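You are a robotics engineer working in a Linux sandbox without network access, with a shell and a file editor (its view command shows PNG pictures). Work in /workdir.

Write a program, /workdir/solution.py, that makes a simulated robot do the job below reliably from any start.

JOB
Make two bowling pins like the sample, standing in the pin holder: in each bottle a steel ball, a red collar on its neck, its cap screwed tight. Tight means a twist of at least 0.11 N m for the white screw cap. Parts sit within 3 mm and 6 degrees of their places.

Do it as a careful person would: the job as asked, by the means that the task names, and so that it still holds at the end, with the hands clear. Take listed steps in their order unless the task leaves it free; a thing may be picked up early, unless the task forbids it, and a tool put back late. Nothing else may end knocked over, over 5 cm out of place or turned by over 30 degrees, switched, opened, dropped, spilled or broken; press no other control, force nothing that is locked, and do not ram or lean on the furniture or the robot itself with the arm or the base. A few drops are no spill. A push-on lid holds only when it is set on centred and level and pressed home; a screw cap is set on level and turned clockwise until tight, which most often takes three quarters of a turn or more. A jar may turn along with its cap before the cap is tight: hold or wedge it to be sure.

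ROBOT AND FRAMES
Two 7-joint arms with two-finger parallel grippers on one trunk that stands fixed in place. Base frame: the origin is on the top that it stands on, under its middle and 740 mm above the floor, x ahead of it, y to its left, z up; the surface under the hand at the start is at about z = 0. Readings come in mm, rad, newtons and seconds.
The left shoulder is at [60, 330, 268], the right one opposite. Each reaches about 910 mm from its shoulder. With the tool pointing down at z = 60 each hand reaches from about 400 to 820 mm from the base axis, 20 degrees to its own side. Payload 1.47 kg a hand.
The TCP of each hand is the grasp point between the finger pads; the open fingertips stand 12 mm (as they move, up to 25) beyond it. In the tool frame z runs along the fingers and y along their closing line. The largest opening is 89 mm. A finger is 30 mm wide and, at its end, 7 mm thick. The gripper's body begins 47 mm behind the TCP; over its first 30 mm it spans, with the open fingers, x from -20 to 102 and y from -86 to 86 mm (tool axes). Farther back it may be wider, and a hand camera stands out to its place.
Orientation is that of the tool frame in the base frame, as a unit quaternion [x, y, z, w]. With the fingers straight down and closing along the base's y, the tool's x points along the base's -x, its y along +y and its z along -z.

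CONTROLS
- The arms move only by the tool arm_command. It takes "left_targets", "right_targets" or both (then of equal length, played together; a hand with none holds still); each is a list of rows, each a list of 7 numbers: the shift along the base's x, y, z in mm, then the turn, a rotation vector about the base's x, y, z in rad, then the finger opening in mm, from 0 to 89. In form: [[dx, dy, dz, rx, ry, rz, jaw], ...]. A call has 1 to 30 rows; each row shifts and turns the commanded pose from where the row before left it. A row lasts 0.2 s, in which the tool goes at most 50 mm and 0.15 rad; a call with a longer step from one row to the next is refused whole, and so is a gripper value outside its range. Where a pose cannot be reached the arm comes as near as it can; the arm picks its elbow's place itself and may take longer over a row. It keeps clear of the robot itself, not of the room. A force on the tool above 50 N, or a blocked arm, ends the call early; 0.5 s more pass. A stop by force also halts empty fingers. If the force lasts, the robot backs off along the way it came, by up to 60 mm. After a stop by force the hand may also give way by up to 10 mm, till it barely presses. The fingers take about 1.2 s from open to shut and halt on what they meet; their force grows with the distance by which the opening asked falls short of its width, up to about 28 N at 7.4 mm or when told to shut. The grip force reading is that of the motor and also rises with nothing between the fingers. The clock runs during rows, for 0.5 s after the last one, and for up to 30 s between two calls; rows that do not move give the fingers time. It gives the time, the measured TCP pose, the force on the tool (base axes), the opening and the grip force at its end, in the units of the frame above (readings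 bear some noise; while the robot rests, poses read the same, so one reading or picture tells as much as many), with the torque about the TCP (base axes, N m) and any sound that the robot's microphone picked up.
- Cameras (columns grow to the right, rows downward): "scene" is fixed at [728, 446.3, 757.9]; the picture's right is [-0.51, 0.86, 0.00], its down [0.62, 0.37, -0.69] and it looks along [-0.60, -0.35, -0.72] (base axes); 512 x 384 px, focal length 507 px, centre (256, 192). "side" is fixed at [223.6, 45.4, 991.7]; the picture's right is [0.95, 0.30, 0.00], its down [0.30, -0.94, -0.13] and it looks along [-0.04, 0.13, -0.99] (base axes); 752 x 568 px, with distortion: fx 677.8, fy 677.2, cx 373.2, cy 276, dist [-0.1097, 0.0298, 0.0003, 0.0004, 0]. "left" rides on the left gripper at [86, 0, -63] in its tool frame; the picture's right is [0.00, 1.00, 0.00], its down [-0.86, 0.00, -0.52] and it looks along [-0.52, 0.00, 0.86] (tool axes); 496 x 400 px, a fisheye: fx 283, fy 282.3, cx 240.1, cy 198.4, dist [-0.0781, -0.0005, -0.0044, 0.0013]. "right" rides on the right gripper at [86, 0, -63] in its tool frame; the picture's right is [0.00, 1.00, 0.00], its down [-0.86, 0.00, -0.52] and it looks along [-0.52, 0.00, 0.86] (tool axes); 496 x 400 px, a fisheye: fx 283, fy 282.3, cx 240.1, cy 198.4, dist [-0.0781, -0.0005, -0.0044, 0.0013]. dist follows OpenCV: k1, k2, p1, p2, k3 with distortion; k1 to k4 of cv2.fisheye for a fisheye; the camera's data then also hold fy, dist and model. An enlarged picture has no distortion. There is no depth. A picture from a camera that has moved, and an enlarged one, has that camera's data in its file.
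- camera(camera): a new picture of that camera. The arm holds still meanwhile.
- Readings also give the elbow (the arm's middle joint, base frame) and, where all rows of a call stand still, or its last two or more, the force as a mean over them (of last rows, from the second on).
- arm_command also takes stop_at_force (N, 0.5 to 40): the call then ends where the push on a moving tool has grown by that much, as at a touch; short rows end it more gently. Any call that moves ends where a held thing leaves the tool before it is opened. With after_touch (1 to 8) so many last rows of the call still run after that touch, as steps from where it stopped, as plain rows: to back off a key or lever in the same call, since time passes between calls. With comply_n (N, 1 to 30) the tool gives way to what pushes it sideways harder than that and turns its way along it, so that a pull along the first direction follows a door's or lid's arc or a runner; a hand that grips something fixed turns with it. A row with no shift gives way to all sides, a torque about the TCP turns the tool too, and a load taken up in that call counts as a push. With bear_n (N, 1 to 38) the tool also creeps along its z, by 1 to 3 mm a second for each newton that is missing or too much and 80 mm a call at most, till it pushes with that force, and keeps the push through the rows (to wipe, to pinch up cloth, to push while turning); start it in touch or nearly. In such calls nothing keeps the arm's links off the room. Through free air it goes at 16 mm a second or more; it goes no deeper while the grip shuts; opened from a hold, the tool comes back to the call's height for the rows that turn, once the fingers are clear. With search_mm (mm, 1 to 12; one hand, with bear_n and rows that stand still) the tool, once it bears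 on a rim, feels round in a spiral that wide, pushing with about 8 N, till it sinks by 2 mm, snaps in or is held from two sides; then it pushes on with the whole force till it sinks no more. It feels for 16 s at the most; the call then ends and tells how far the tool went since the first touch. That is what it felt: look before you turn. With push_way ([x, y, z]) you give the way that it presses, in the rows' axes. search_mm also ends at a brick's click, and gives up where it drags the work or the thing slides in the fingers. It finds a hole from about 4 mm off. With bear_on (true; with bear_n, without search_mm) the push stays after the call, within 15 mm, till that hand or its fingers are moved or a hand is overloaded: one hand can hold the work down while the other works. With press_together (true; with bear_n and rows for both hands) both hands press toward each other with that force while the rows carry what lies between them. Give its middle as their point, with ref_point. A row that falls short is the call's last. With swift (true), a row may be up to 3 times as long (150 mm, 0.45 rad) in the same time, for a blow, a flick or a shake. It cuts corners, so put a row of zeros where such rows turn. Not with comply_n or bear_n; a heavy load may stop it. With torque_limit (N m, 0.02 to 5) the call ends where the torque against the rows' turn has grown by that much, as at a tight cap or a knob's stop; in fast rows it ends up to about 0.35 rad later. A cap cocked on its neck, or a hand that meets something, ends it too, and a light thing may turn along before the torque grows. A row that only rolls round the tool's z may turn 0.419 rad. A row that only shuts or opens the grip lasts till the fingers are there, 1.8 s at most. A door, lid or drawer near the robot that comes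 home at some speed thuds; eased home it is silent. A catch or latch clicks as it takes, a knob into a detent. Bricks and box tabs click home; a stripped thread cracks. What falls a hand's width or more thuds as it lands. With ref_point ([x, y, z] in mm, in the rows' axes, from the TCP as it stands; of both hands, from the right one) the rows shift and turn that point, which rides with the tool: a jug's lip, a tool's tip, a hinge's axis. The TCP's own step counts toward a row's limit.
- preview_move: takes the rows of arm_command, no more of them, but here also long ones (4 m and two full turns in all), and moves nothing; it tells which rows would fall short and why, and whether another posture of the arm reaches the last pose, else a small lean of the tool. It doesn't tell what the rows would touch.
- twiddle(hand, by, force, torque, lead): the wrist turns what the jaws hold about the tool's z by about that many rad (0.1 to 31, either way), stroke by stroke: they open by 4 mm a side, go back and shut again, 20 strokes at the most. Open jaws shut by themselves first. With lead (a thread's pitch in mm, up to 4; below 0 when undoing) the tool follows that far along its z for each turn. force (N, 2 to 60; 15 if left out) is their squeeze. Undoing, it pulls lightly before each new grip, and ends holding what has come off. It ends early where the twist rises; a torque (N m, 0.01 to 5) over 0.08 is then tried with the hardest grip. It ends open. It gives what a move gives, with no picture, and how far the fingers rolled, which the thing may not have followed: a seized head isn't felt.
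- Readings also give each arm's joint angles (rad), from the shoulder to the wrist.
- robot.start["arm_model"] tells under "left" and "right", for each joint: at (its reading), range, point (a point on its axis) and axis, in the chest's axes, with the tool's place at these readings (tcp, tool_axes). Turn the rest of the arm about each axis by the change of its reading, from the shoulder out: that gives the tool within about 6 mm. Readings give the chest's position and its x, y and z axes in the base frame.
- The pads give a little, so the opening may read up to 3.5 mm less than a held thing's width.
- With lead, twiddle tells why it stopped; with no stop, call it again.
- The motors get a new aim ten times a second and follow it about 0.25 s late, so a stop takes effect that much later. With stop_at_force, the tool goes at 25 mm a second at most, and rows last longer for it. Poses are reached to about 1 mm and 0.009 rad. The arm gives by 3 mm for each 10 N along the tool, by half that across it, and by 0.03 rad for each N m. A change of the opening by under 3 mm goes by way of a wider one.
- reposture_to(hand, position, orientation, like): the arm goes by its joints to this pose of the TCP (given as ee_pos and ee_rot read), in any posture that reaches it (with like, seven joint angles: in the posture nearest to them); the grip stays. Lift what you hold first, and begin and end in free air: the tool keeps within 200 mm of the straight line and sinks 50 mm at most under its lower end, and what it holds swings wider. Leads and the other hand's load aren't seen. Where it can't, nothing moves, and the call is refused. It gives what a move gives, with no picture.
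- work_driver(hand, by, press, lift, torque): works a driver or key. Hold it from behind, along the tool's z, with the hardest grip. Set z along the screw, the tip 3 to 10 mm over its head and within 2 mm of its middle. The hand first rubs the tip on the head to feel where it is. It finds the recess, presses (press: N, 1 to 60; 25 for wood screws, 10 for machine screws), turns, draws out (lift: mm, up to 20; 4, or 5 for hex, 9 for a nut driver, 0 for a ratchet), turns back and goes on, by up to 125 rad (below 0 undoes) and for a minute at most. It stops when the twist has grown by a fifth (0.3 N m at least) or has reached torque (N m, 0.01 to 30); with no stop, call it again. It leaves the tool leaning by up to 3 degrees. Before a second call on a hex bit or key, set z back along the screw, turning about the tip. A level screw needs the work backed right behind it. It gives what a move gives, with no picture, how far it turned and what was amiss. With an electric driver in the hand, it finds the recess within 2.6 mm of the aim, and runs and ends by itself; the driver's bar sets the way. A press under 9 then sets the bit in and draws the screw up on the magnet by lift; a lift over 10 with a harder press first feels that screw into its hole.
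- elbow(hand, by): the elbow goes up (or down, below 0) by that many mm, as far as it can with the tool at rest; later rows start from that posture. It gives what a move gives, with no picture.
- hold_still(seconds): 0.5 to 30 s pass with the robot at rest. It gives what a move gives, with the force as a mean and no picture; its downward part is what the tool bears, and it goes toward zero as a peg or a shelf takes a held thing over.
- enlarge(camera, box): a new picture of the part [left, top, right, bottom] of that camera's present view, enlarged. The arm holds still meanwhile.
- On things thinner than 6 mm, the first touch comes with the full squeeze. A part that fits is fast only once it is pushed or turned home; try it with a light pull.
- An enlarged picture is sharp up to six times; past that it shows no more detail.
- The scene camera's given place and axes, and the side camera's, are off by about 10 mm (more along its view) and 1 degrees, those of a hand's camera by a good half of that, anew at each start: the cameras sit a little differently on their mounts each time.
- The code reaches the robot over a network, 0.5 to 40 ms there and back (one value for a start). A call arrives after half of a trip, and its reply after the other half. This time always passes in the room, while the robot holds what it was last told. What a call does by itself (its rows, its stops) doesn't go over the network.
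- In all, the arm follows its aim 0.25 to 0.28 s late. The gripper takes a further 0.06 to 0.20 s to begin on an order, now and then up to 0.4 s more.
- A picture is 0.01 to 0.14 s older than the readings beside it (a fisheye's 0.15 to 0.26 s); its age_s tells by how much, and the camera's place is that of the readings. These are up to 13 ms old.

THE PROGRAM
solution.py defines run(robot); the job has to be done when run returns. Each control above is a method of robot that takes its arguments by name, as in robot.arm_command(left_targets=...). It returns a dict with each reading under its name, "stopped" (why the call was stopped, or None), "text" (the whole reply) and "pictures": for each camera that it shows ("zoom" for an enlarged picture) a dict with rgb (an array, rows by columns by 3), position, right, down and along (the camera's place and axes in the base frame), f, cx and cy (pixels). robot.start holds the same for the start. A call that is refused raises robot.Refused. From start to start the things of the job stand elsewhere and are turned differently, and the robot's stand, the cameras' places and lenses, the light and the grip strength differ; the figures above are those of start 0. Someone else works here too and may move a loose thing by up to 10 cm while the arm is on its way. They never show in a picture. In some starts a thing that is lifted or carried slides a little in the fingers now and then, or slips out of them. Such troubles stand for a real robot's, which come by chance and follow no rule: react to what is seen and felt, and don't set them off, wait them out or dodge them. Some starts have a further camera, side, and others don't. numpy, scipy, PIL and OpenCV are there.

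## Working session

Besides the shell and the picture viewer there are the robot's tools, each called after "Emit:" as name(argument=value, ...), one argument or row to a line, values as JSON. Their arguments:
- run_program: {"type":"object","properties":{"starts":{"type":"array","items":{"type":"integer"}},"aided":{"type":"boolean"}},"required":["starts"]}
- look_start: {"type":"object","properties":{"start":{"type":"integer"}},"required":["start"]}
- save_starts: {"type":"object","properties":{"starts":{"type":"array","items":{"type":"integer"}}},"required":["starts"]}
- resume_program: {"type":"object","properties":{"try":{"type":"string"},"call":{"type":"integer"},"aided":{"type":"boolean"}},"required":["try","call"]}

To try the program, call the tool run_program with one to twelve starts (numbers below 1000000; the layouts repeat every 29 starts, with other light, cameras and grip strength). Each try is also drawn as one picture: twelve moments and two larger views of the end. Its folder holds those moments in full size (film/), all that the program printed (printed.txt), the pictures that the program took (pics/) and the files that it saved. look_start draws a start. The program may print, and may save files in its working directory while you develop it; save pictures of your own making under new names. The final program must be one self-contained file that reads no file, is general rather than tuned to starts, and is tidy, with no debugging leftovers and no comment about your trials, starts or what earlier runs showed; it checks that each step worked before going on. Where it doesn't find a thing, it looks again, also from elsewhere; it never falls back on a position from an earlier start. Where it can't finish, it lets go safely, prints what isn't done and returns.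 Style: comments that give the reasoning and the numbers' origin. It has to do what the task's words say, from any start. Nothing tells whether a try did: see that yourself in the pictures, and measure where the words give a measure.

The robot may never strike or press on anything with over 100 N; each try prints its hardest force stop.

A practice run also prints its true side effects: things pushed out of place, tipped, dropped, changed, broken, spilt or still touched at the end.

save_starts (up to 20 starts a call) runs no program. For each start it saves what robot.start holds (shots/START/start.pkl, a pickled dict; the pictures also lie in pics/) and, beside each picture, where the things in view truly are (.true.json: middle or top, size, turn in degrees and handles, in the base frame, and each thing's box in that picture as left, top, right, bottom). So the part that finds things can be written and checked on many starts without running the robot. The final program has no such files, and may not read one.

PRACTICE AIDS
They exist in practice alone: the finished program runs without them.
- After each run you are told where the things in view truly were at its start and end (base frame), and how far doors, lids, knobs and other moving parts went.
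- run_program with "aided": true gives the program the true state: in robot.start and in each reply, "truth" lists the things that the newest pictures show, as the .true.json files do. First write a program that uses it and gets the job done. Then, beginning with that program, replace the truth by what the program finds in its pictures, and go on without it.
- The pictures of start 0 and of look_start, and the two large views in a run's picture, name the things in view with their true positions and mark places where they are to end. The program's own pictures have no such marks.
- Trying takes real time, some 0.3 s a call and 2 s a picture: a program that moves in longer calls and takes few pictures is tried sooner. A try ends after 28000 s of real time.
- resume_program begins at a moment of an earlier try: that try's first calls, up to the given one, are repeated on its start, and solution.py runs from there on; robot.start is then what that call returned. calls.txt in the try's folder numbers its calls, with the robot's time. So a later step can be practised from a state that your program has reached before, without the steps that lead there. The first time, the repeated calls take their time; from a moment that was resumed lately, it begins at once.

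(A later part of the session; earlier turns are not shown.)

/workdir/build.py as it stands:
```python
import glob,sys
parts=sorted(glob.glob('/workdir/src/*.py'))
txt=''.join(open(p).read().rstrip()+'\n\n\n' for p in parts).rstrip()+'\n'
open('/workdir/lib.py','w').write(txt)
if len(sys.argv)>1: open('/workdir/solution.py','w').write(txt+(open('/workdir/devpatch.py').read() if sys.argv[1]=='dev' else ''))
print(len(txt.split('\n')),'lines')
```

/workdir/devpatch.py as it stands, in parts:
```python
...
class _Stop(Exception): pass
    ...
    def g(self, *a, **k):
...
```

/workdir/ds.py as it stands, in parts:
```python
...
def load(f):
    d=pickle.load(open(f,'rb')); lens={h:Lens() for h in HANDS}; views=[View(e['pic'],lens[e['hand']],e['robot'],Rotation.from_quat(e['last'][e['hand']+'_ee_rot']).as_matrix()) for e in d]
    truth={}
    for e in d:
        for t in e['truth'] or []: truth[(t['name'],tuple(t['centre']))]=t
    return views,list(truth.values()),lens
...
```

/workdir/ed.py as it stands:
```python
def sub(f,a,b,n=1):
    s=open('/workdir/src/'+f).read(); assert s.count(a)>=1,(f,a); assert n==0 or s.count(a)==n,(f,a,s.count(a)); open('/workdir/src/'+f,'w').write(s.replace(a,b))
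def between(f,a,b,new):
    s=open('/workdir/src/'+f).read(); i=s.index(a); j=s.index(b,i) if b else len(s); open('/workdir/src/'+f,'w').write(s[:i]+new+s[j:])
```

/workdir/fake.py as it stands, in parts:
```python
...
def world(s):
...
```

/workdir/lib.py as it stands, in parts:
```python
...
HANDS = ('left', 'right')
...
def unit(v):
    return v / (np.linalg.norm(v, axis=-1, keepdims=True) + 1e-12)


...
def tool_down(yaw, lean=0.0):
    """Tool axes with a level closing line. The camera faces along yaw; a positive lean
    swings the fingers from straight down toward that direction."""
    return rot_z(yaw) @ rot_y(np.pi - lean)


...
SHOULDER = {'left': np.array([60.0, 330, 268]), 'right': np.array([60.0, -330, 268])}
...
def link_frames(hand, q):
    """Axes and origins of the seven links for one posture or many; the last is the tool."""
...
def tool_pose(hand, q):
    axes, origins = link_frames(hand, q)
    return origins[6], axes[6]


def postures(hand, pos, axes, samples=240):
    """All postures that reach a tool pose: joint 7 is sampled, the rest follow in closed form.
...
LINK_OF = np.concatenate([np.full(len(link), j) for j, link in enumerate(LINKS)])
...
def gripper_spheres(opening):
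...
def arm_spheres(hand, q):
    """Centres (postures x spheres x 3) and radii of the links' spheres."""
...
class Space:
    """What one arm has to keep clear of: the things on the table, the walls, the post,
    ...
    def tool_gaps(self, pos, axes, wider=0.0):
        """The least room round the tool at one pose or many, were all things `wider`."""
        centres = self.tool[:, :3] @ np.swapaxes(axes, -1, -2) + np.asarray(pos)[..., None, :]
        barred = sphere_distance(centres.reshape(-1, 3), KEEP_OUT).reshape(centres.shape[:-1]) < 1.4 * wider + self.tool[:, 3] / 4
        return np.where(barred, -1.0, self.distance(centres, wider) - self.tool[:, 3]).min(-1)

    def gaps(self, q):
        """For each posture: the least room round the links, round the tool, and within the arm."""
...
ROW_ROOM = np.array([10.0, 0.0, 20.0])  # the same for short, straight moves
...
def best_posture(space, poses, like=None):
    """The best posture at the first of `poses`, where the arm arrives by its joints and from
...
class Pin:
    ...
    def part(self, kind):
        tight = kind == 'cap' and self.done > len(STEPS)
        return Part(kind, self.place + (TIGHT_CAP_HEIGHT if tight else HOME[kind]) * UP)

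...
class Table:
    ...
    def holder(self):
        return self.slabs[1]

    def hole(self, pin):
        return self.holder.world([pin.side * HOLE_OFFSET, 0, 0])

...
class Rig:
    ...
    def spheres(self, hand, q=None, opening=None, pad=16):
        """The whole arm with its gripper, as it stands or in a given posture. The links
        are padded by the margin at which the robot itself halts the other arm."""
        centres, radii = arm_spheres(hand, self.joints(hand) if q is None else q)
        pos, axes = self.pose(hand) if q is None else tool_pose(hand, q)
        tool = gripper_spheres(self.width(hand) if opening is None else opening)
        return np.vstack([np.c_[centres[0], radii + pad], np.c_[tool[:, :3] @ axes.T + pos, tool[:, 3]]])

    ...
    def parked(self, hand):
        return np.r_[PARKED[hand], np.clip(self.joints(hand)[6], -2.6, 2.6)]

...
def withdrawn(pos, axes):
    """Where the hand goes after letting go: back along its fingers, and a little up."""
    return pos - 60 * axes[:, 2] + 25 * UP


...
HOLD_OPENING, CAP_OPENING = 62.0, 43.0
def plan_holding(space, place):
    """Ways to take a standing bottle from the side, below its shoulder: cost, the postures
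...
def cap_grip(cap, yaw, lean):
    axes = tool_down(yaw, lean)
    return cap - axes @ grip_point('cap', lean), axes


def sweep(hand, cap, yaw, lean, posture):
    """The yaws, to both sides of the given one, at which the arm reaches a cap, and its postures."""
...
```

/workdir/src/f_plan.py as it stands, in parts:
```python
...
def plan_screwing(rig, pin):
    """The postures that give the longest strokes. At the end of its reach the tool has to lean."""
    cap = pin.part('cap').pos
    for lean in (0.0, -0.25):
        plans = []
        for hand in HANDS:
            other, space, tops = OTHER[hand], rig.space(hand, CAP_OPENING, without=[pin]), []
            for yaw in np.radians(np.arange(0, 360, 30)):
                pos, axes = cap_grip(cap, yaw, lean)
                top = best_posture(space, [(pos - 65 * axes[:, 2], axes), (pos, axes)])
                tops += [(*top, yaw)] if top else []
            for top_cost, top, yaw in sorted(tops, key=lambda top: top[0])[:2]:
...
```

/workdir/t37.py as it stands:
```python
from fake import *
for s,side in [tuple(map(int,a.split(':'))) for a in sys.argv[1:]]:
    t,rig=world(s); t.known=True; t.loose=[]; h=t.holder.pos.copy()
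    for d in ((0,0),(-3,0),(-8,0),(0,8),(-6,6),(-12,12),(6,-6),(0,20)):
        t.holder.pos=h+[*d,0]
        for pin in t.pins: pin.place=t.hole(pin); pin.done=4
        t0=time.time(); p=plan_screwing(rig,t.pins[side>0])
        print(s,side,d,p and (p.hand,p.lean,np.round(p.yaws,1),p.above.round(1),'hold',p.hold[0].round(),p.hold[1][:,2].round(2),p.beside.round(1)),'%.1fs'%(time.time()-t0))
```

```bash
cd /workdir; cat > t38.py <<'EOF'
from fake import *
t,rig=world(28); t.known=True; t.loose=[]; t.holder.pos+=[float(sys.argv[1]),float(sys.argv[2]),0]
for pin in t.pins: pin.place=t.hole(pin); pin.done=4
pin=t.pins[1]; cap=pin.part('cap').pos
for hand in HANDS:
  for lean in (0,-0.25,-0.45,0.25):
    space=rig.space(hand,CAP_OPENING,without=[pin]); tops=[]
    for yaw in np.radians(np.arange(0,360,30)):
        pos,axes=cap_grip(cap,yaw,lean); top=best_posture(space,[(pos-65*axes[:,2],axes),(pos,axes)])
        if top: tops.append((int(round(np.degrees(yaw))),round(top[0],1)))
    print('top',hand,lean,tops)
  space=rig.space(hand,HOLD_OPENING,None,[pin])
  for lean,height in ((-1.5,57),(-1.35,57),(-1.35,66),(-1.15,64),(-0.95,64),(1.2,60)):
    out=[]
    for yaw in np.radians(np.arange(0,360,15)):
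        axes=tool_down(yaw,lean); pos=np.r_[cap[:2],height]-13*axes[:,2]; g=space.tool_gaps(pos,axes)
        if g>3:
            f=best_posture(space,[(withdrawn(pos,axes),axes),(pos-50*axes[:,2],axes),(pos,axes)])
            out.append('%.0f:%.0f%s'%(np.degrees(yaw),g,'*%.1f'%f[0] if f else ''))
    print('hold',hand,lean,height,' '.join(out))
EOF
python3 t38.py -6 6
```

```text
top left 0 [(60, 1.8), (120, 2.8), (150, 1.8), (180, 1.9), (210, 2.5), (240, 2.5), (330, 5.1)]
top left -0.25 [(60, 2.6), (90, 2.5), (270, 2.7), (300, 2.1), (330, 2.0)]
top left -0.45 [(0, 0.9), (30, 1.3), (60, 1.1), (90, 2.4), (270, 2.5), (300, 1.5), (330, 1.0)]
top left 0.25 [(120, 1.1), (150, 1.3), (180, 1.0), (210, 0.9), (240, 1.0), (270, 1.4)]
hold left -1.5 57 
hold left -1.35 57 0:12*0.9 15:12*1.0 75:6*0.8 90:9*1.1 105:7*1.2 345:12*0.8
hold left -1.35 66 0:21*0.9 15:18*1.0 30:9*0.9 45:9*0.8 60:10*0.8 75:14*0.8 90:16*1.1 105:14*1.2 345:15*0.8
hold left -1.15 64 0:22*1.1 15:24*1.1 30:24*1.1 45:24*1.0 60:24*0.9 75:24*1.1 90:24*1.1 105:24*1.6 345:13*1.0
hold left -0.95 64 0:22*1.3 15:25*1.4 30:25*1.3 45:25*1.4 60:25*1.3 75:25*0.9 90:25*0.9 105:25*1.0 345:10*1.3
hold left 1.2 60 
top right 0 []
top right -0.25 []
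top right -0.45 [(270, 0.1), (300, 0.3), (330, 0.3)]
top right 0.25 [(120, 0.1), (150, 0.2)]
hold right -1.5 57 
hold right -1.35 57 0:12 15:12 75:6 90:9 105:7 345:12
hold right -1.35 66 0:21 15:18 30:9 45:9 60:10 75:14 90:16 105:14 345:15
hold right -1.15 64 0:22 15:24 30:24 45:24 60:24 75:24 90:24 105:24 345:13
hold right -0.95 64 0:22 15:25 30:25 45:25 60:25 75:25 90:25 105:24 345:10
hold right 1.2 60 
```

```bash
cd /workdir; cat > /tmp/e.py <<'EOF'
from ed import *
sub('f_plan.py','for lean in (0.0, -0.25):','for lean in (0.0, -0.25, -0.45, 0.25):')
EOF
PYTHONPATH=. python3 /tmp/e.py; python3 build.py; sed -i 's/for d in ((0,0).*/for d in ((0,0),(-3,0),(-8,0),(0,8),(-6,6),(-12,12),(-20,20),(0,40)):/' t37.py; python3 t37.py 28:1 | cut -c1-150; python3 t37.py 22:1 | cut -c1-50 ; grep -l "" runs/0*/readings.pkl | wc -l; grep -c REFUSED runs/03*/log.txt | grep -v ':0'
```

```text
1776 lines
28 1 (0, 0) ('right', -0.25, array([4.1, 5.3]), array([ 1.3,  0.6, -0. ,  1.4,  0.1,  0.9, -0.3]), 'hold', array([226., 364.,  69.]), array([-0.49, -0
28 1 (-3, 0) None 3.7s
28 1 (-8, 0) None 3.4s
28 1 (0, 8) ('right', -0.25, array([4.2, 5. ]), array([ 1.4,  0.6, -0.1,  1.3,  0.2,  1. , -0.2]), 'hold', array([229., 370.,  69.]), array([-0.69, -0
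28 1 (-6, 6) None 3.0s
28 1 (-12, 12) None 2.8s
28 1 (-20, 20) None 2.3s
28 1 (0, 40) ('right', -0.25, array([4. , 5.2]), array([ 1.4,  0.8, -0.2,  1.1,  0.2,  1.1, -0.2]), 'hold', array([229., 402.,  60.]), array([-0.69, -
22 1 (0, 0) ('right', 0.0, array([3.2, 5.2]), arra
22 1 (-3, 0) ('right', 0.0, array([3.2, 5.2]), arr
22 1 (-8, 0) ('right', 0.0, array([3.2, 5.2]), arr
22 1 (0, 8) ('right', 0.0, array([3.2, 5.2]), arra
22 1 (-6, 6) ('right', 0.0, array([-2.8, -0.8]), a
22 1 (-12, 12) ('right', 0.0, array([3.3, 5.3]), a
22 1 (-20, 20) ('right', 0.0, array([3.4, 5.2]), a
22 1 (0, 40) ('right', -0.25, array([3.6, 5.8]), a
28
runs/030_start12/log.txt:6
runs/030_start8/log.txt:1
runs/031_start2/log.txt:1
runs/031_start20/log.txt:1
runs/036_start11/log.txt:1
runs/036_start14/log.txt:1
runs/036_start2/log.txt:1
runs/038_start86/log.txt:26
```

```bash
cd /workdir; cat > t39.py <<'EOF'
from fake import *
t,rig=world(28); t.known=True; t.loose=[]; t.holder.pos+=[float(sys.argv[1]),float(sys.argv[2]),0]
for pin in t.pins: pin.place=t.hole(pin); pin.done=4
pin=t.pins[1]; cap=pin.part('cap').pos; hand,other='right','left'
for lean in (0,-0.25,-0.45,0.25,0.45):
    space=rig.space(hand,CAP_OPENING,without=[pin]); tops=[]
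    for yaw in np.radians(np.arange(0,360,15)):
        pos,axes=cap_grip(cap,yaw,lean); top=best_posture(space,[(pos-65*axes[:,2],axes),(pos,axes)])
        if top: tops.append((*top,yaw))
        else: 
            n=len(postures(hand,pos-65*axes[:,2],axes))
            if n: print('  yaw %.0f reachable, tool gap %.0f'%(np.degrees(yaw),space.tool_gaps(pos-65*axes[:,2],axes)),space.gaps(postures(hand,pos-65*axes[:,2],axes)).max(0),end=';')
    print()
    for c,top,yaw in sorted(tops,key=lambda x:x[0])[:2]:
        yaws,turning=sweep(hand,cap,yaw,lean,top[1]); print(lean,'yaw',round(yaw,1),yaws[[0,-1]],'free',(space.gaps(turning)>=ROW_ROOM+[0,6,5]).all(1)*1)
        links=np.vstack([rig.spheres(hand,rig.parked(hand))]+[rig.spheres(hand,q)[:len(LINK_OF)] for q in top])
        for hc,hold,pose in plan_holding(rig.space(other,HOLD_OPENING,None,[pin],links),cap)[:8]:
            sp=rig.space(hand,CAP_OPENING,None,[pin],rig.spheres(other,hold[2],40)); g=sp.gaps(turning)
            print('    hold',pose[1][:,2].round(2),hold[2].round(1),''.join('1' if a else 'L' if l<10 else 'T' for a,l in zip((g>=ROW_ROOM+[0,6,5]).all(1),g[:,0])))
EOF
python3 t39.py -6 6 | cut -c1-400
```

```text
  yaw 195 reachable, tool gap -24 [-16.11 -24.26 131.27];  yaw 210 reachable, tool gap -14 [ -5.97 -13.97 131.33];  yaw 225 reachable, tool gap -13 [  9.38 -12.81 131.37];  yaw 240 reachable, tool gap -11 [ 25.68 -10.5  131.39];  yaw 255 reachable, tool gap 0 [ 42.18   0.23 131.4 ];  yaw 270 reachable, tool gap 11 [ 57.86  11.19 131.39];  yaw 300 reachable, tool gap 16 [ 83.48  16.23 131.35];  yaw
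-0.25 yaw 5.0 [3.17 5.97] free [0 0 0 0 0 1 1 1 1 1 1 0 0 0 0]
    hold [-0.25 -0.94 -0.22] [-2.   0.9  1.   2.5 -0.1  1.5 -2.4] LLLLLLLTTTTTTTT
    hold [-0.49 -0.85 -0.22] [-2.   1.1  1.1  2.4 -0.3  1.6 -2.3] LLLLLLLLTTTTTTT
    hold [-0.85 -0.49 -0.22] [ 1.5 -1.3 -2.   2.2 -0.5  1.9 -2.2] LLLLTTT11TTTTTT
    hold [-0.69 -0.69 -0.22] [ 1.4 -1.1 -2.1  2.3 -0.3  1.7 -2.3] LLLLTTT1111TTTT
    hold [-0.94 -0.25 -0.22] [ 1.7 -1.5 -1.9  2.1 -0.6  2.1 -2.1] LLLLTTT11TTTT1T
    hold [-0.   -0.98 -0.22] [-2.1  0.7  0.9  2.6  0.1  1.3 -2.6] LLLLLLLTTTTTTTT
    hold [-0.98  0.   -0.22] [ 1.8 -1.6 -1.9  2.1 -0.7  2.2 -2.1] LLLLTT1TTTT1TT1
    hold [-0.94  0.25 -0.22] [ 1.9 -1.6 -1.9  2.1 -0.7  2.3 -2.1] LLLLTTTTTTTTTTT
  yaw 180 reachable, tool gap -71 [-74.15 -70.93 131.22];  yaw 195 reachable, tool gap -57 [-72.23 -57.13 131.35];  yaw 210 reachable, tool gap -38 [-41.76 -38.43 131.41];  yaw 225 reachable, tool gap -14 [ -6.89 -13.88 131.45];  yaw 240 reachable, tool gap -1 [ 22.84  -1.   131.46];  yaw 255 reachable, tool gap -1 [ 51.52  -1.   131.46];
-0.45 yaw 4.7 [3.11 5.91] free [0 0 0 0 0 0 1 1 1 1 1 1 1 0 0]
    hold [-0.25 -0.94 -0.22] [-2.   0.8  1.   2.5 -0.1  1.5 -2.5] LLLLLLLTTTTTTTT
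    hold [-0.49 -0.85 -0.22] [-1.9  1.   1.1  2.4 -0.3  1.6 -2.3] LLLLLLLTTTTTTTT
    hold [-0.   -0.98 -0.22] [-2.1  0.7  0.9  2.6  0.1  1.3 -2.6] LLLLLLLTTTTTTTT
    hold [-0.85 -0.49 -0.22] [ 1.5 -1.3 -2.   2.2 -0.5  1.9 -2.2] LLLLLLT111TTTTT
    hold [-0.69 -0.69 -0.22] [-1.8  1.2  1.1  2.3 -0.4  1.7 -2.3] LLLLLLLLTTTTTTT
    hold [-0.94 -0.25 -0.22] [ 1.7 -1.5 -1.9  2.1 -0.6  2.1 -2.1] LLLLLLT111TTTT1
    hold [-0.98  0.   -0.22] [ 1.8 -1.6 -1.9  2.1 -0.7  2.2 -2.1] LLLLLLT1TTTTT11
    hold [ 0.25 -0.94 -0.22] [-1.9  0.4  0.6  2.7  0.4  1.3 -2.9] LLLLLLLTTTTTTTT
-0.45 yaw 5.0 [3.17 5.97] free [0 0 0 0 0 0 1 1 1 1 1 1 0 0 0]
    hold [-0.25 -0.94 -0.22] [-1.9  0.7  0.9  2.5  0.   1.5 -2.6] LLLLLLLTTTTTTTT
    hold [-0.49 -0.85 -0.22] [-1.8  0.9  1.   2.4 -0.2  1.6 -2.4] LLLLLLLLTTTTTTT
    hold [-0.   -0.98 -0.22] [-1.9  0.6  0.8  2.6  0.2  1.4 -2.7] LLLLLLLTTTTTTTT
    hold [-0.69 -0.69 -0.22] [-1.8  1.2  1.1  2.3 -0.4  1.7 -2.3] LLLLLLLLTTTTTTT
    hold [-0.85 -0.49 -0.22] [-1.7  1.6  1.3  2.2 -0.6  2.1 -1.9] LLLLLLLLTTTTTTT
    hold [ 0.25 -0.94 -0.22] [-1.9  0.4  0.6  2.7  0.4  1.3 -2.9] LLLLLLLTTTTTTTT
    hold [-0.94 -0.25 -0.22] [ 1.7 -1.5 -1.9  2.1 -0.6  2.1 -2.1] LLLLLLT11TTTTT1
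    hold [-0.98  0.   -0.22] [ 1.8 -1.6 -1.9  2.1 -0.7  2.2 -2.1] LLLLLLT1TTTTT11
  yaw 15 reachable, tool gap -24 [-16.11 -24.26 131.27];  yaw 30 reachable, tool gap -14 [ -5.97 -13.97 131.33];  yaw 45 reachable, tool gap -13 [  9.38 -12.81 131.37];  yaw 60 reachable, tool gap -11 [ 25.68 -10.5  131.39];  yaw 75 reachable, tool gap 0 [ 42.18   0.23 131.39];  yaw 90 reachable, tool gap 11 [ 57.86  11.19 131.39];
0.25 yaw 1.8 [1.63 2.83] free [1 1 1 1 1 1 1]
    hold [-0.25 -0.94 -0.22] [-2.   0.9  1.   2.5 -0.1  1.5 -2.4] TTTTTTT
    hold [-0.49 -0.85 -0.22] [-2.   1.1  1.1  2.4 -0.3  1.6 -2.3] TTTTTTT
    hold [-0.85 -0.49 -0.22] [ 1.5 -1.3 -2.   2.2 -0.5  1.9 -2.2] 1TTTTTT
    hold [-0.69 -0.69 -0.22] [ 1.4 -1.1 -2.1  2.3 -0.3  1.7 -2.3] 111TTTT
    hold [-0.94 -0.25 -0.22] [ 1.7 -1.5 -1.9  2.1 -0.6  2.1 -2.1] 1TTTT11
    hold [-0.   -0.98 -0.22] [-2.1  0.7  0.9  2.6  0.1  1.3 -2.6] TTTTTTT
    hold [-0.98  0.   -0.22] [ 1.8 -1.6 -1.9  2.1 -0.7  2.2 -2.1] TTT1111
    hold [-0.94  0.25 -0.22] [ 1.9 -1.6 -1.9  2.1 -0.7  2.3 -2.1] TT11111
0.25 yaw 2.1 [1.69 2.69] free [1 1 1 1 1 1]
    hold [-0.25 -0.94 -0.22] [-2.   0.9  1.   2.5 -0.1  1.5 -2.4] TTTTTT
    hold [-0.49 -0.85 -0.22] [-2.   1.1  1.1  2.4 -0.3  1.6 -2.3] TTTTTT
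    hold [-0.   -0.98 -0.22] [-2.1  0.7  0.9  2.6  0.1  1.3 -2.6] TTTTTT
    hold [-0.85 -0.49 -0.22] [ 1.5 -1.3 -2.   2.2 -0.5  1.9 -2.2] 1TTTTT
    hold [-0.69 -0.69 -0.22] [ 1.4 -1.1 -2.1  2.3 -0.3  1.7 -2.3] 11TTTT
    hold [-0.94 -0.25 -0.22] [ 1.7 -1.5 -1.9  2.1 -0.6  2.1 -2.1] TTTT11
    hold [-0.98  0.   -0.22] [ 1.8 -1.6 -1.9  2.1 -0.7  2.2 -2.1] TTT111
    hold [-0.94  0.25 -0.22] [ 1.9 -1.6 -1.9  2.1 -0.7  2.3 -2.1] TT1111
  yaw 0 reachable, tool gap -71 [-74.15 -70.93 131.22];  yaw 15 reachable, tool gap -57 [-72.23 -57.13 131.35];  yaw 30 reachable, tool gap -38 [-41.76 -38.43 131.41];  yaw 45 reachable, tool gap -14 [ -6.89 -13.88 131.45];  yaw 60 reachable, tool gap -1 [ 22.84  -1.   131.46];  yaw 75 reachable, tool gap -1 [ 51.52  -1.   131.46];
0.45 yaw 1.8 [1.63 2.83] free [1 1 1 1 1 1 1]
    hold [-0.25 -0.94 -0.22] [-1.9  0.7  0.9  2.5  0.   1.5 -2.6] TT1111T
    hold [-0.49 -0.85 -0.22] [-1.8  0.9  1.   2.4 -0.2  1.6 -2.4] TTT11TT
    hold [-0.   -0.98 -0.22] [-1.9  0.6  0.8  2.6  0.2  1.4 -2.7] TT11111
    hold [-0.69 -0.69 -0.22] [-1.8  1.2  1.1  2.3 -0.4  1.7 -2.3] TTTTTTT
    hold [-0.85 -0.49 -0.22] [-1.7  1.6  1.3  2.2 -0.6  2.1 -1.9] TTTTTTT
    hold [ 0.25 -0.94 -0.22] [-1.9  0.4  0.6  2.7  0.4  1.3 -2.9] TT11111
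    hold [-0.94 -0.25 -0.22] [ 1.7 -1.5 -1.9  2.1 -0.6  2.1 -2.1] 1TTTTTT
    hold [-0.98  0.   -0.22] [ 1.8 -1.6 -1.9  2.1 -0.7  2.2 -2.1] TTTTTTT
0.45 yaw 2.1 [1.49 2.69] free [1 1 1 1 1 1 1]
    hold [-0.49 -0.85 -0.22] [-1.7  0.8  0.9  2.4 -0.1  1.6 -2.5] LTTTTTT
    hold [-0.25 -0.94 -0.22] [-1.9  0.7  0.9  2.5  0.   1.5 -2.6] TTT1111
    hold [-0.69 -0.69 -0.22] [-1.7  1.   1.   2.3 -0.3  1.7 -2.4] LTTTTTT
    hold [-0.   -0.98 -0.22] [-1.8  0.6  0.7  2.6  0.2  1.4 -2.8] TTTT111
    hold [ 0.25 -0.94 -0.22] [-1.9  0.4  0.6  2.7  0.4  1.3 -2.9] TTT1111
    hold [-0.85 -0.49 -0.22] [-1.7  1.6  1.3  2.2 -0.6  2.1 -1.9] LTTTTTT
    hold [-0.94 -0.25 -0.22] [-1.5  1.6  1.3  2.1 -0.6  2.1 -2. ] LTTTTTT
    hold [-0.98  0.   -0.22] [ 1.8 -1.6 -1.9  2.1 -0.7  2.2 -2.1] 1TTTTTT
```

```bash
cd /workdir; cat > t40.py <<'EOF'
from ds import *
def feat(hand,a,b,w):
    q=np.linspace(a,b,25); p,A=tool_pose(hand,q); d=unit(p[-1]-p[0]); L=np.linalg.norm(p[-1]-p[0])
    s=np.clip((p-p[0])@d,0,L); dev=np.linalg.norm(p-p[0]-s[:,None]*d,axis=1).max(); sink=min(p[0,2],p[-1,2])-p[:,2].min()
    sp=Space(hand,gripper_spheres(w),[],np.zeros((0,4)),(-1000,2000)); g=sp.gaps(q)
    c,r=arm_spheres(hand,q); el=link_frames(hand,q)[1][3]
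    return np.array([dev,sink,g[:,2].min(),np.hypot(*(p-SHOULDER[hand]).T[:2]).min(),p[:,0].min(),p[:,1].max(),el[:,0].min(),np.degrees(np.arccos(-A[:,2,2].max().clip(-1,1))),abs(b-a).max()])
ok=[];bad=[]
for d in sorted(glob.glob('/workdir/runs/03[0168]*')):
    R=pickle.load(open(d+'/readings.pkl','rb'))
    for a,b in zip(R,R[1:]):
        if b['name']=='reposture_to':
            h=b['args']['hand']; q0,q1,like=np.array(a[h+'_joint angles']),np.array(b[h+'_joint angles']),np.array(b['args']['like'])
            ok.append((h,feat(h,q0,like,a[h+'_gripper_width']),abs(q1-like).max(),q0,like,q1,a[h+'_gripper_width']))
    for l in open(d+'/log.txt'):
        m=re.search(r'#(\d+) +REFUSED reposture_to (.*) \[(.*)\] from \[(.*)\]',l)
        if m:
            g,f=(np.array(x.split(),float) for x in m.groups()[2:]); a=[r for r in R if r['n']<int(m[1])][-1]
            h=min(HANDS,key=lambda h:abs(a[h+'_joint angles']-f).max()); f=np.array(a[h+'_joint angles'])
            print(d[-11:],h[0],'w%.0f'%a[h+'_gripper_width'],feat(h,f,g,a[h+'_gripper_width']).round(),f.round(1),g)
print('dev sink own minrad xmin ymax elbowx tilt dq')
F=np.array([o[1] for o in ok]); print(len(F)); print(np.percentile(F,[0,1,5,50,95,99,100],axis=0).round())
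print('deviation from like',np.percentile([o[2] for o in ok],[50,90,95,99,100]))
pickle.dump(ok,open('/tmp/ok.pkl','wb'))
EOF
python3 t40.py
```

```text
030_start12 l w37 [121.  12.  89. 174. 219. 645. -34.  45.   3.] [ 0.6 -0.5  0.4  2.7 -0.3  1.6  2.6] [-2.7  0.1  2.   1.9  0.   1.2  2.5]
030_start12 l w37 [ 53.   1. 129. 308. 368. 645.  74.  34.   2.] [-1.  -0.2  1.2  2.3 -0.2  1.4  2.6] [-2.7  0.1  2.   1.9  0.   1.2  2.5]
030_start12 l w37 [ 68.  37. 131. 308. 368. 645.  48.  34.   2.] [-0.9 -0.4  1.   1.9 -0.1  1.8  2.3] [-2.7  0.1  2.   1.9  0.   1.2  2.5]
030_start12 l w37 [ 83.  59. 117. 257. 305. 637. -39.  25.   2.] [-2.7  0.1  2.   1.9 -0.   1.2  2.6] [-0.7 -0.7  0.8  2.3  0.3  1.7  2.5]
030_start12 l w37 [ 28.   1. 131. 353. 405. 637.  87.  23.   1.] [-2.7  0.1  2.   1.9 -0.   1.2  2.6] [-1.7 -0.3  1.4  2.1  0.2  1.5  2.5]
030_start12 l w37 [ 64.  37. 131. 360. 410. 637.  40.  16.   2.] [-2.7  0.1  2.   1.9 -0.   1.2  2.6] [-0.9 -0.4  1.   2.   0.2  1.6  2.7]
/030_start8 l w40 [ 55.  23. 124. 249. 282. 216. 207.  77.   3.] [0.4 0.4 0.  1.8 0.1 1.1 0.5] [-0.6  0.6  0.9  2.   0.1  2.  -2.6]
/031_start2 l w40 [ 56.  22. 124. 249. 282. 216. 208.  77.   3.] [0.4 0.4 0.  1.9 0.1 1.2 0.3] [-0.6  0.6  0.9  2.   0.1  2.  -2.6]
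031_start20 l w40 [ 52.  18. 113. 250. 253. 170. 188.  73.   3.] [0.5 0.3 0.  1.9 0.2 1.1 0.7] [-0.6  0.5  1.   2.1  0.2  1.9 -2.5]
036_start11 l w16 [ 81.   8.  65. 145. 195. 428. -29.  64.   1.] [-1.6  0.8  1.4  2.2 -0.6  1.7 -2.6] [-0.4 -0.5 -0.1  2.7  0.4  1.6 -2.7]
036_start14 l w16 [267.   3.  66. 164. 176. 526. -55.  51.   3.] [-0.1 -0.1 -0.3  2.7  2.9 -0.8 -0.5] [ 0.6 -0.7 -0.3  2.7  0.   1.2 -2.2]
/036_start2 l w39 [ 58.  24. 124. 249. 282. 216. 204.  77.   3.] [ 0.4  0.4 -0.   1.9  0.1  1.2  0.3] [-0.6  0.6  0.9  2.   0.1  2.  -2.6]
038_start86 l w36 [219.   0.  42. 157. 217. 484. -45.  57.   3.] [-0.5 -0.3  0.   2.7  0.   0.7  1.1] [ 1.  -0.8 -0.7  2.7  2.7 -1.1  1.7]
038_start86 l w36 [ 48.   0.  90. 335. 358. 484. -31.  55.   1.] [-0.5 -0.3  0.   2.7  0.   0.7  1.1] [ 0.2 -0.5 -0.3  2.7  1.3 -0.2  1.4]
038_start86 l w36 [224.   1.  42. 157. 217. 412. -77.  68.   3.] [-0.3 -0.6  0.   2.6  0.   1.2  1.1] [ 1.  -0.8 -0.7  2.7  2.7 -1.1  1.7]
038_start86 l w36 [ 69.   1.  42. 157. 217. 414. -71.  67.   1.] [ 0.3 -0.7 -0.3  2.6  1.4  0.   1.4] [ 1.  -0.8 -0.7  2.7  2.7 -1.1  1.7]
038_start86 l w36 [ 53.   0.  42. 157. 217. 405. -10.  67.   1.] [ 0.7 -0.4 -0.6  2.3  1.7  0.1  1. ] [ 1.  -0.8 -0.7  2.7  2.7 -1.1  1.7]
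038_start86 l w36 [ 20.   0. 123. 383. 431. 429.  -8.  67.   1.] [ 0.7 -0.4 -0.6  2.3  1.7  0.1  1. ] [ 0.8 -0.6 -0.7  2.5  2.2 -0.6  1.4]
038_start86 l w36 [ 69.   0.  77. 248. 298. 448.  29.  67.   1.] [ 0.7 -0.4 -0.6  2.3  1.7  0.1  1. ] [ 1.2 -0.5 -1.1  2.4  2.6 -1.1  1.5]
038_start86 l w36 [ 17.   0. 131. 454. 504. 427.  29.  67.   1.] [ 0.7 -0.4 -0.6  2.3  1.7  0.1  1. ] [ 0.9 -0.4 -0.8  2.3  2.2 -0.5  1.3]
038_start86 l w36 [ 63.  11.  46. 265. 322. 440.  29.  67.   1.] [ 0.7 -0.4 -0.6  2.3  1.7  0.1  1. ] [ 1.3 -0.5 -1.   2.1  2.7 -1.4  1.5]
038_start86 l w36 [ 26.   0. 115. 448. 488. 464.  29.  67.   1.] [ 0.7 -0.4 -0.6  2.3  1.7  0.1  1. ] [ 0.9 -0.4 -0.8  2.2  2.2 -0.7  1.2]
038_start86 l w36 [ 72.  23. 131. 487. 431. 645.  24.  69.   3.] [ 0.7 -0.4 -0.6  2.3  1.7  0.1  1. ] [-2.7  0.1  2.   1.9  0.   1.2  1. ]
038_start86 l w36 [ 84.  75. 110. 316. 293. 637.  83.  17.   1.] [-2.5  0.1  1.8  1.9 -0.   1.3  1.1] [-1.9 -1.2  0.8  2.5  0.8  1.5 -0.3]
038_start86 l w36 [ 26.   3. 131. 360. 316. 637.  83.  17.   1.] [-2.5  0.1  1.8  1.9 -0.   1.3  1.1] [-2.2 -0.6  1.3  2.2  0.4  1.4  0.4]
038_start86 l w36 [111.  58. 131. 246. 243. 637.  83.  19.   1.] [-2.5  0.1  1.8  1.9 -0.   1.3  1.1] [-1.8 -1.3  0.4  2.4  0.6  1.7 -0.3]
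038_start86 l w36 [ 42.  23. 131. 333. 246. 637.  83.  20.   1.] [-2.5  0.1  1.8  1.9 -0.   1.3  1.1] [-2.2 -0.6  1.1  2.2  0.3  1.5  0.4]
038_start86 l w36 [ 77.  38. 131. 362. 330. 637.  83.  16.   1.] [-2.5  0.1  1.8  1.9 -0.   1.3  1.1] [-2.  -1.   0.7  2.1  0.7  1.6 -0.2]
038_start86 l w36 [ 33.  33. 131. 417. 338. 644.  83.  10.   1.] [-2.5  0.1  1.8  1.9 -0.   1.3  1.1] [-2.2 -0.5  1.2  2.   0.3  1.4  0.4]
038_start86 l w36 [ 71.  10. 131. 283.  52. 680.  64.  16.   2.] [-2.5  0.1  1.8  1.9 -0.   1.3  1.1] [-1.6 -0.6  0.   2.6  0.   1.2 -0.3]
038_start86 l w36 [ 36.  14. 131. 398. 227. 692.  83.  14.   1.] [-2.5  0.1  1.8  1.9 -0.   1.3  1.1] [-2.  -0.3  0.9  2.2 -0.   1.2  0.4]
038_start86 l w36 [ 76.  28. 131. 312.  51. 697.  63.  14.   2.] [-2.5  0.1  1.8  1.9 -0.   1.3  1.1] [-1.6 -0.5  0.   2.1  0.   1.6 -0.3]
038_start86 l w36 [ 28.  24. 131. 408. 243. 694.  83.  12.   1.] [-2.5  0.1  1.8  1.9 -0.   1.3  1.1] [-2.  -0.2  0.9  2.  -0.   1.4  0.4]
038_start86 l w36 [ 81.  77. 122. 267. 252. 637.  -1.  22.   1.] [-2.5  0.1  1.8  1.9 -0.   1.2  1.1] [-1.2 -1.   0.4  2.6  0.2  1.3  0.6]
038_start86 l w36 [ 41.  28. 131. 400. 334. 637.  82.  20.   1.] [-2.5  0.1  1.8  1.9 -0.   1.2  1.1] [-1.9 -0.5  1.1  2.2  0.1  1.2  0.9]
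038_start86 l w36 [ 66.  64. 131. 365. 312. 637.  50.  15.   1.] [-2.5  0.1  1.8  1.9 -0.   1.2  1.1] [-1.3 -0.6  0.5  2.4  0.1  1.1  0.7]
038_start86 l w36 [ 19.   8. 131. 429. 393. 637.  82.  11.   1.] [-2.5  0.1  1.8  1.9 -0.   1.2  1.1] [-1.9 -0.3  1.2  2.1  0.1  1.2  0.9]
038_start86 l w36 [ 38.  20. 131. 387. 327. 640.  68.  13.   1.] [-2.5  0.1  1.8  1.9 -0.   1.2  1.1] [-1.4 -0.5  0.5  2.   0.1  1.4  0.7]
dev sink own minrad xmin ymax elbowx tilt dq
2196
[[   0.    0.   33.  138.   23. -285.  -96.    0.    0.]
 [   0.    0.   45.  164.   96.  -20.  -88.    0.    0.]
 [   1.    0.   93.  225.  166.   40.  -81.    0.    0.]
 [  20.    0.  131.  352.  272.  254.   -5.   15.    1.]
 [ 127.   45.  131.  527.  423.  637.  109.   77.    4.]
 [ 164.   83.  131.  589.  423.  637.  188.   78.    5.]
 [ 277.   88.  131.  723.  599.  801.  291.   81.    5.]]
deviation from like [0.02 0.15 0.17 0.2  0.76]
```

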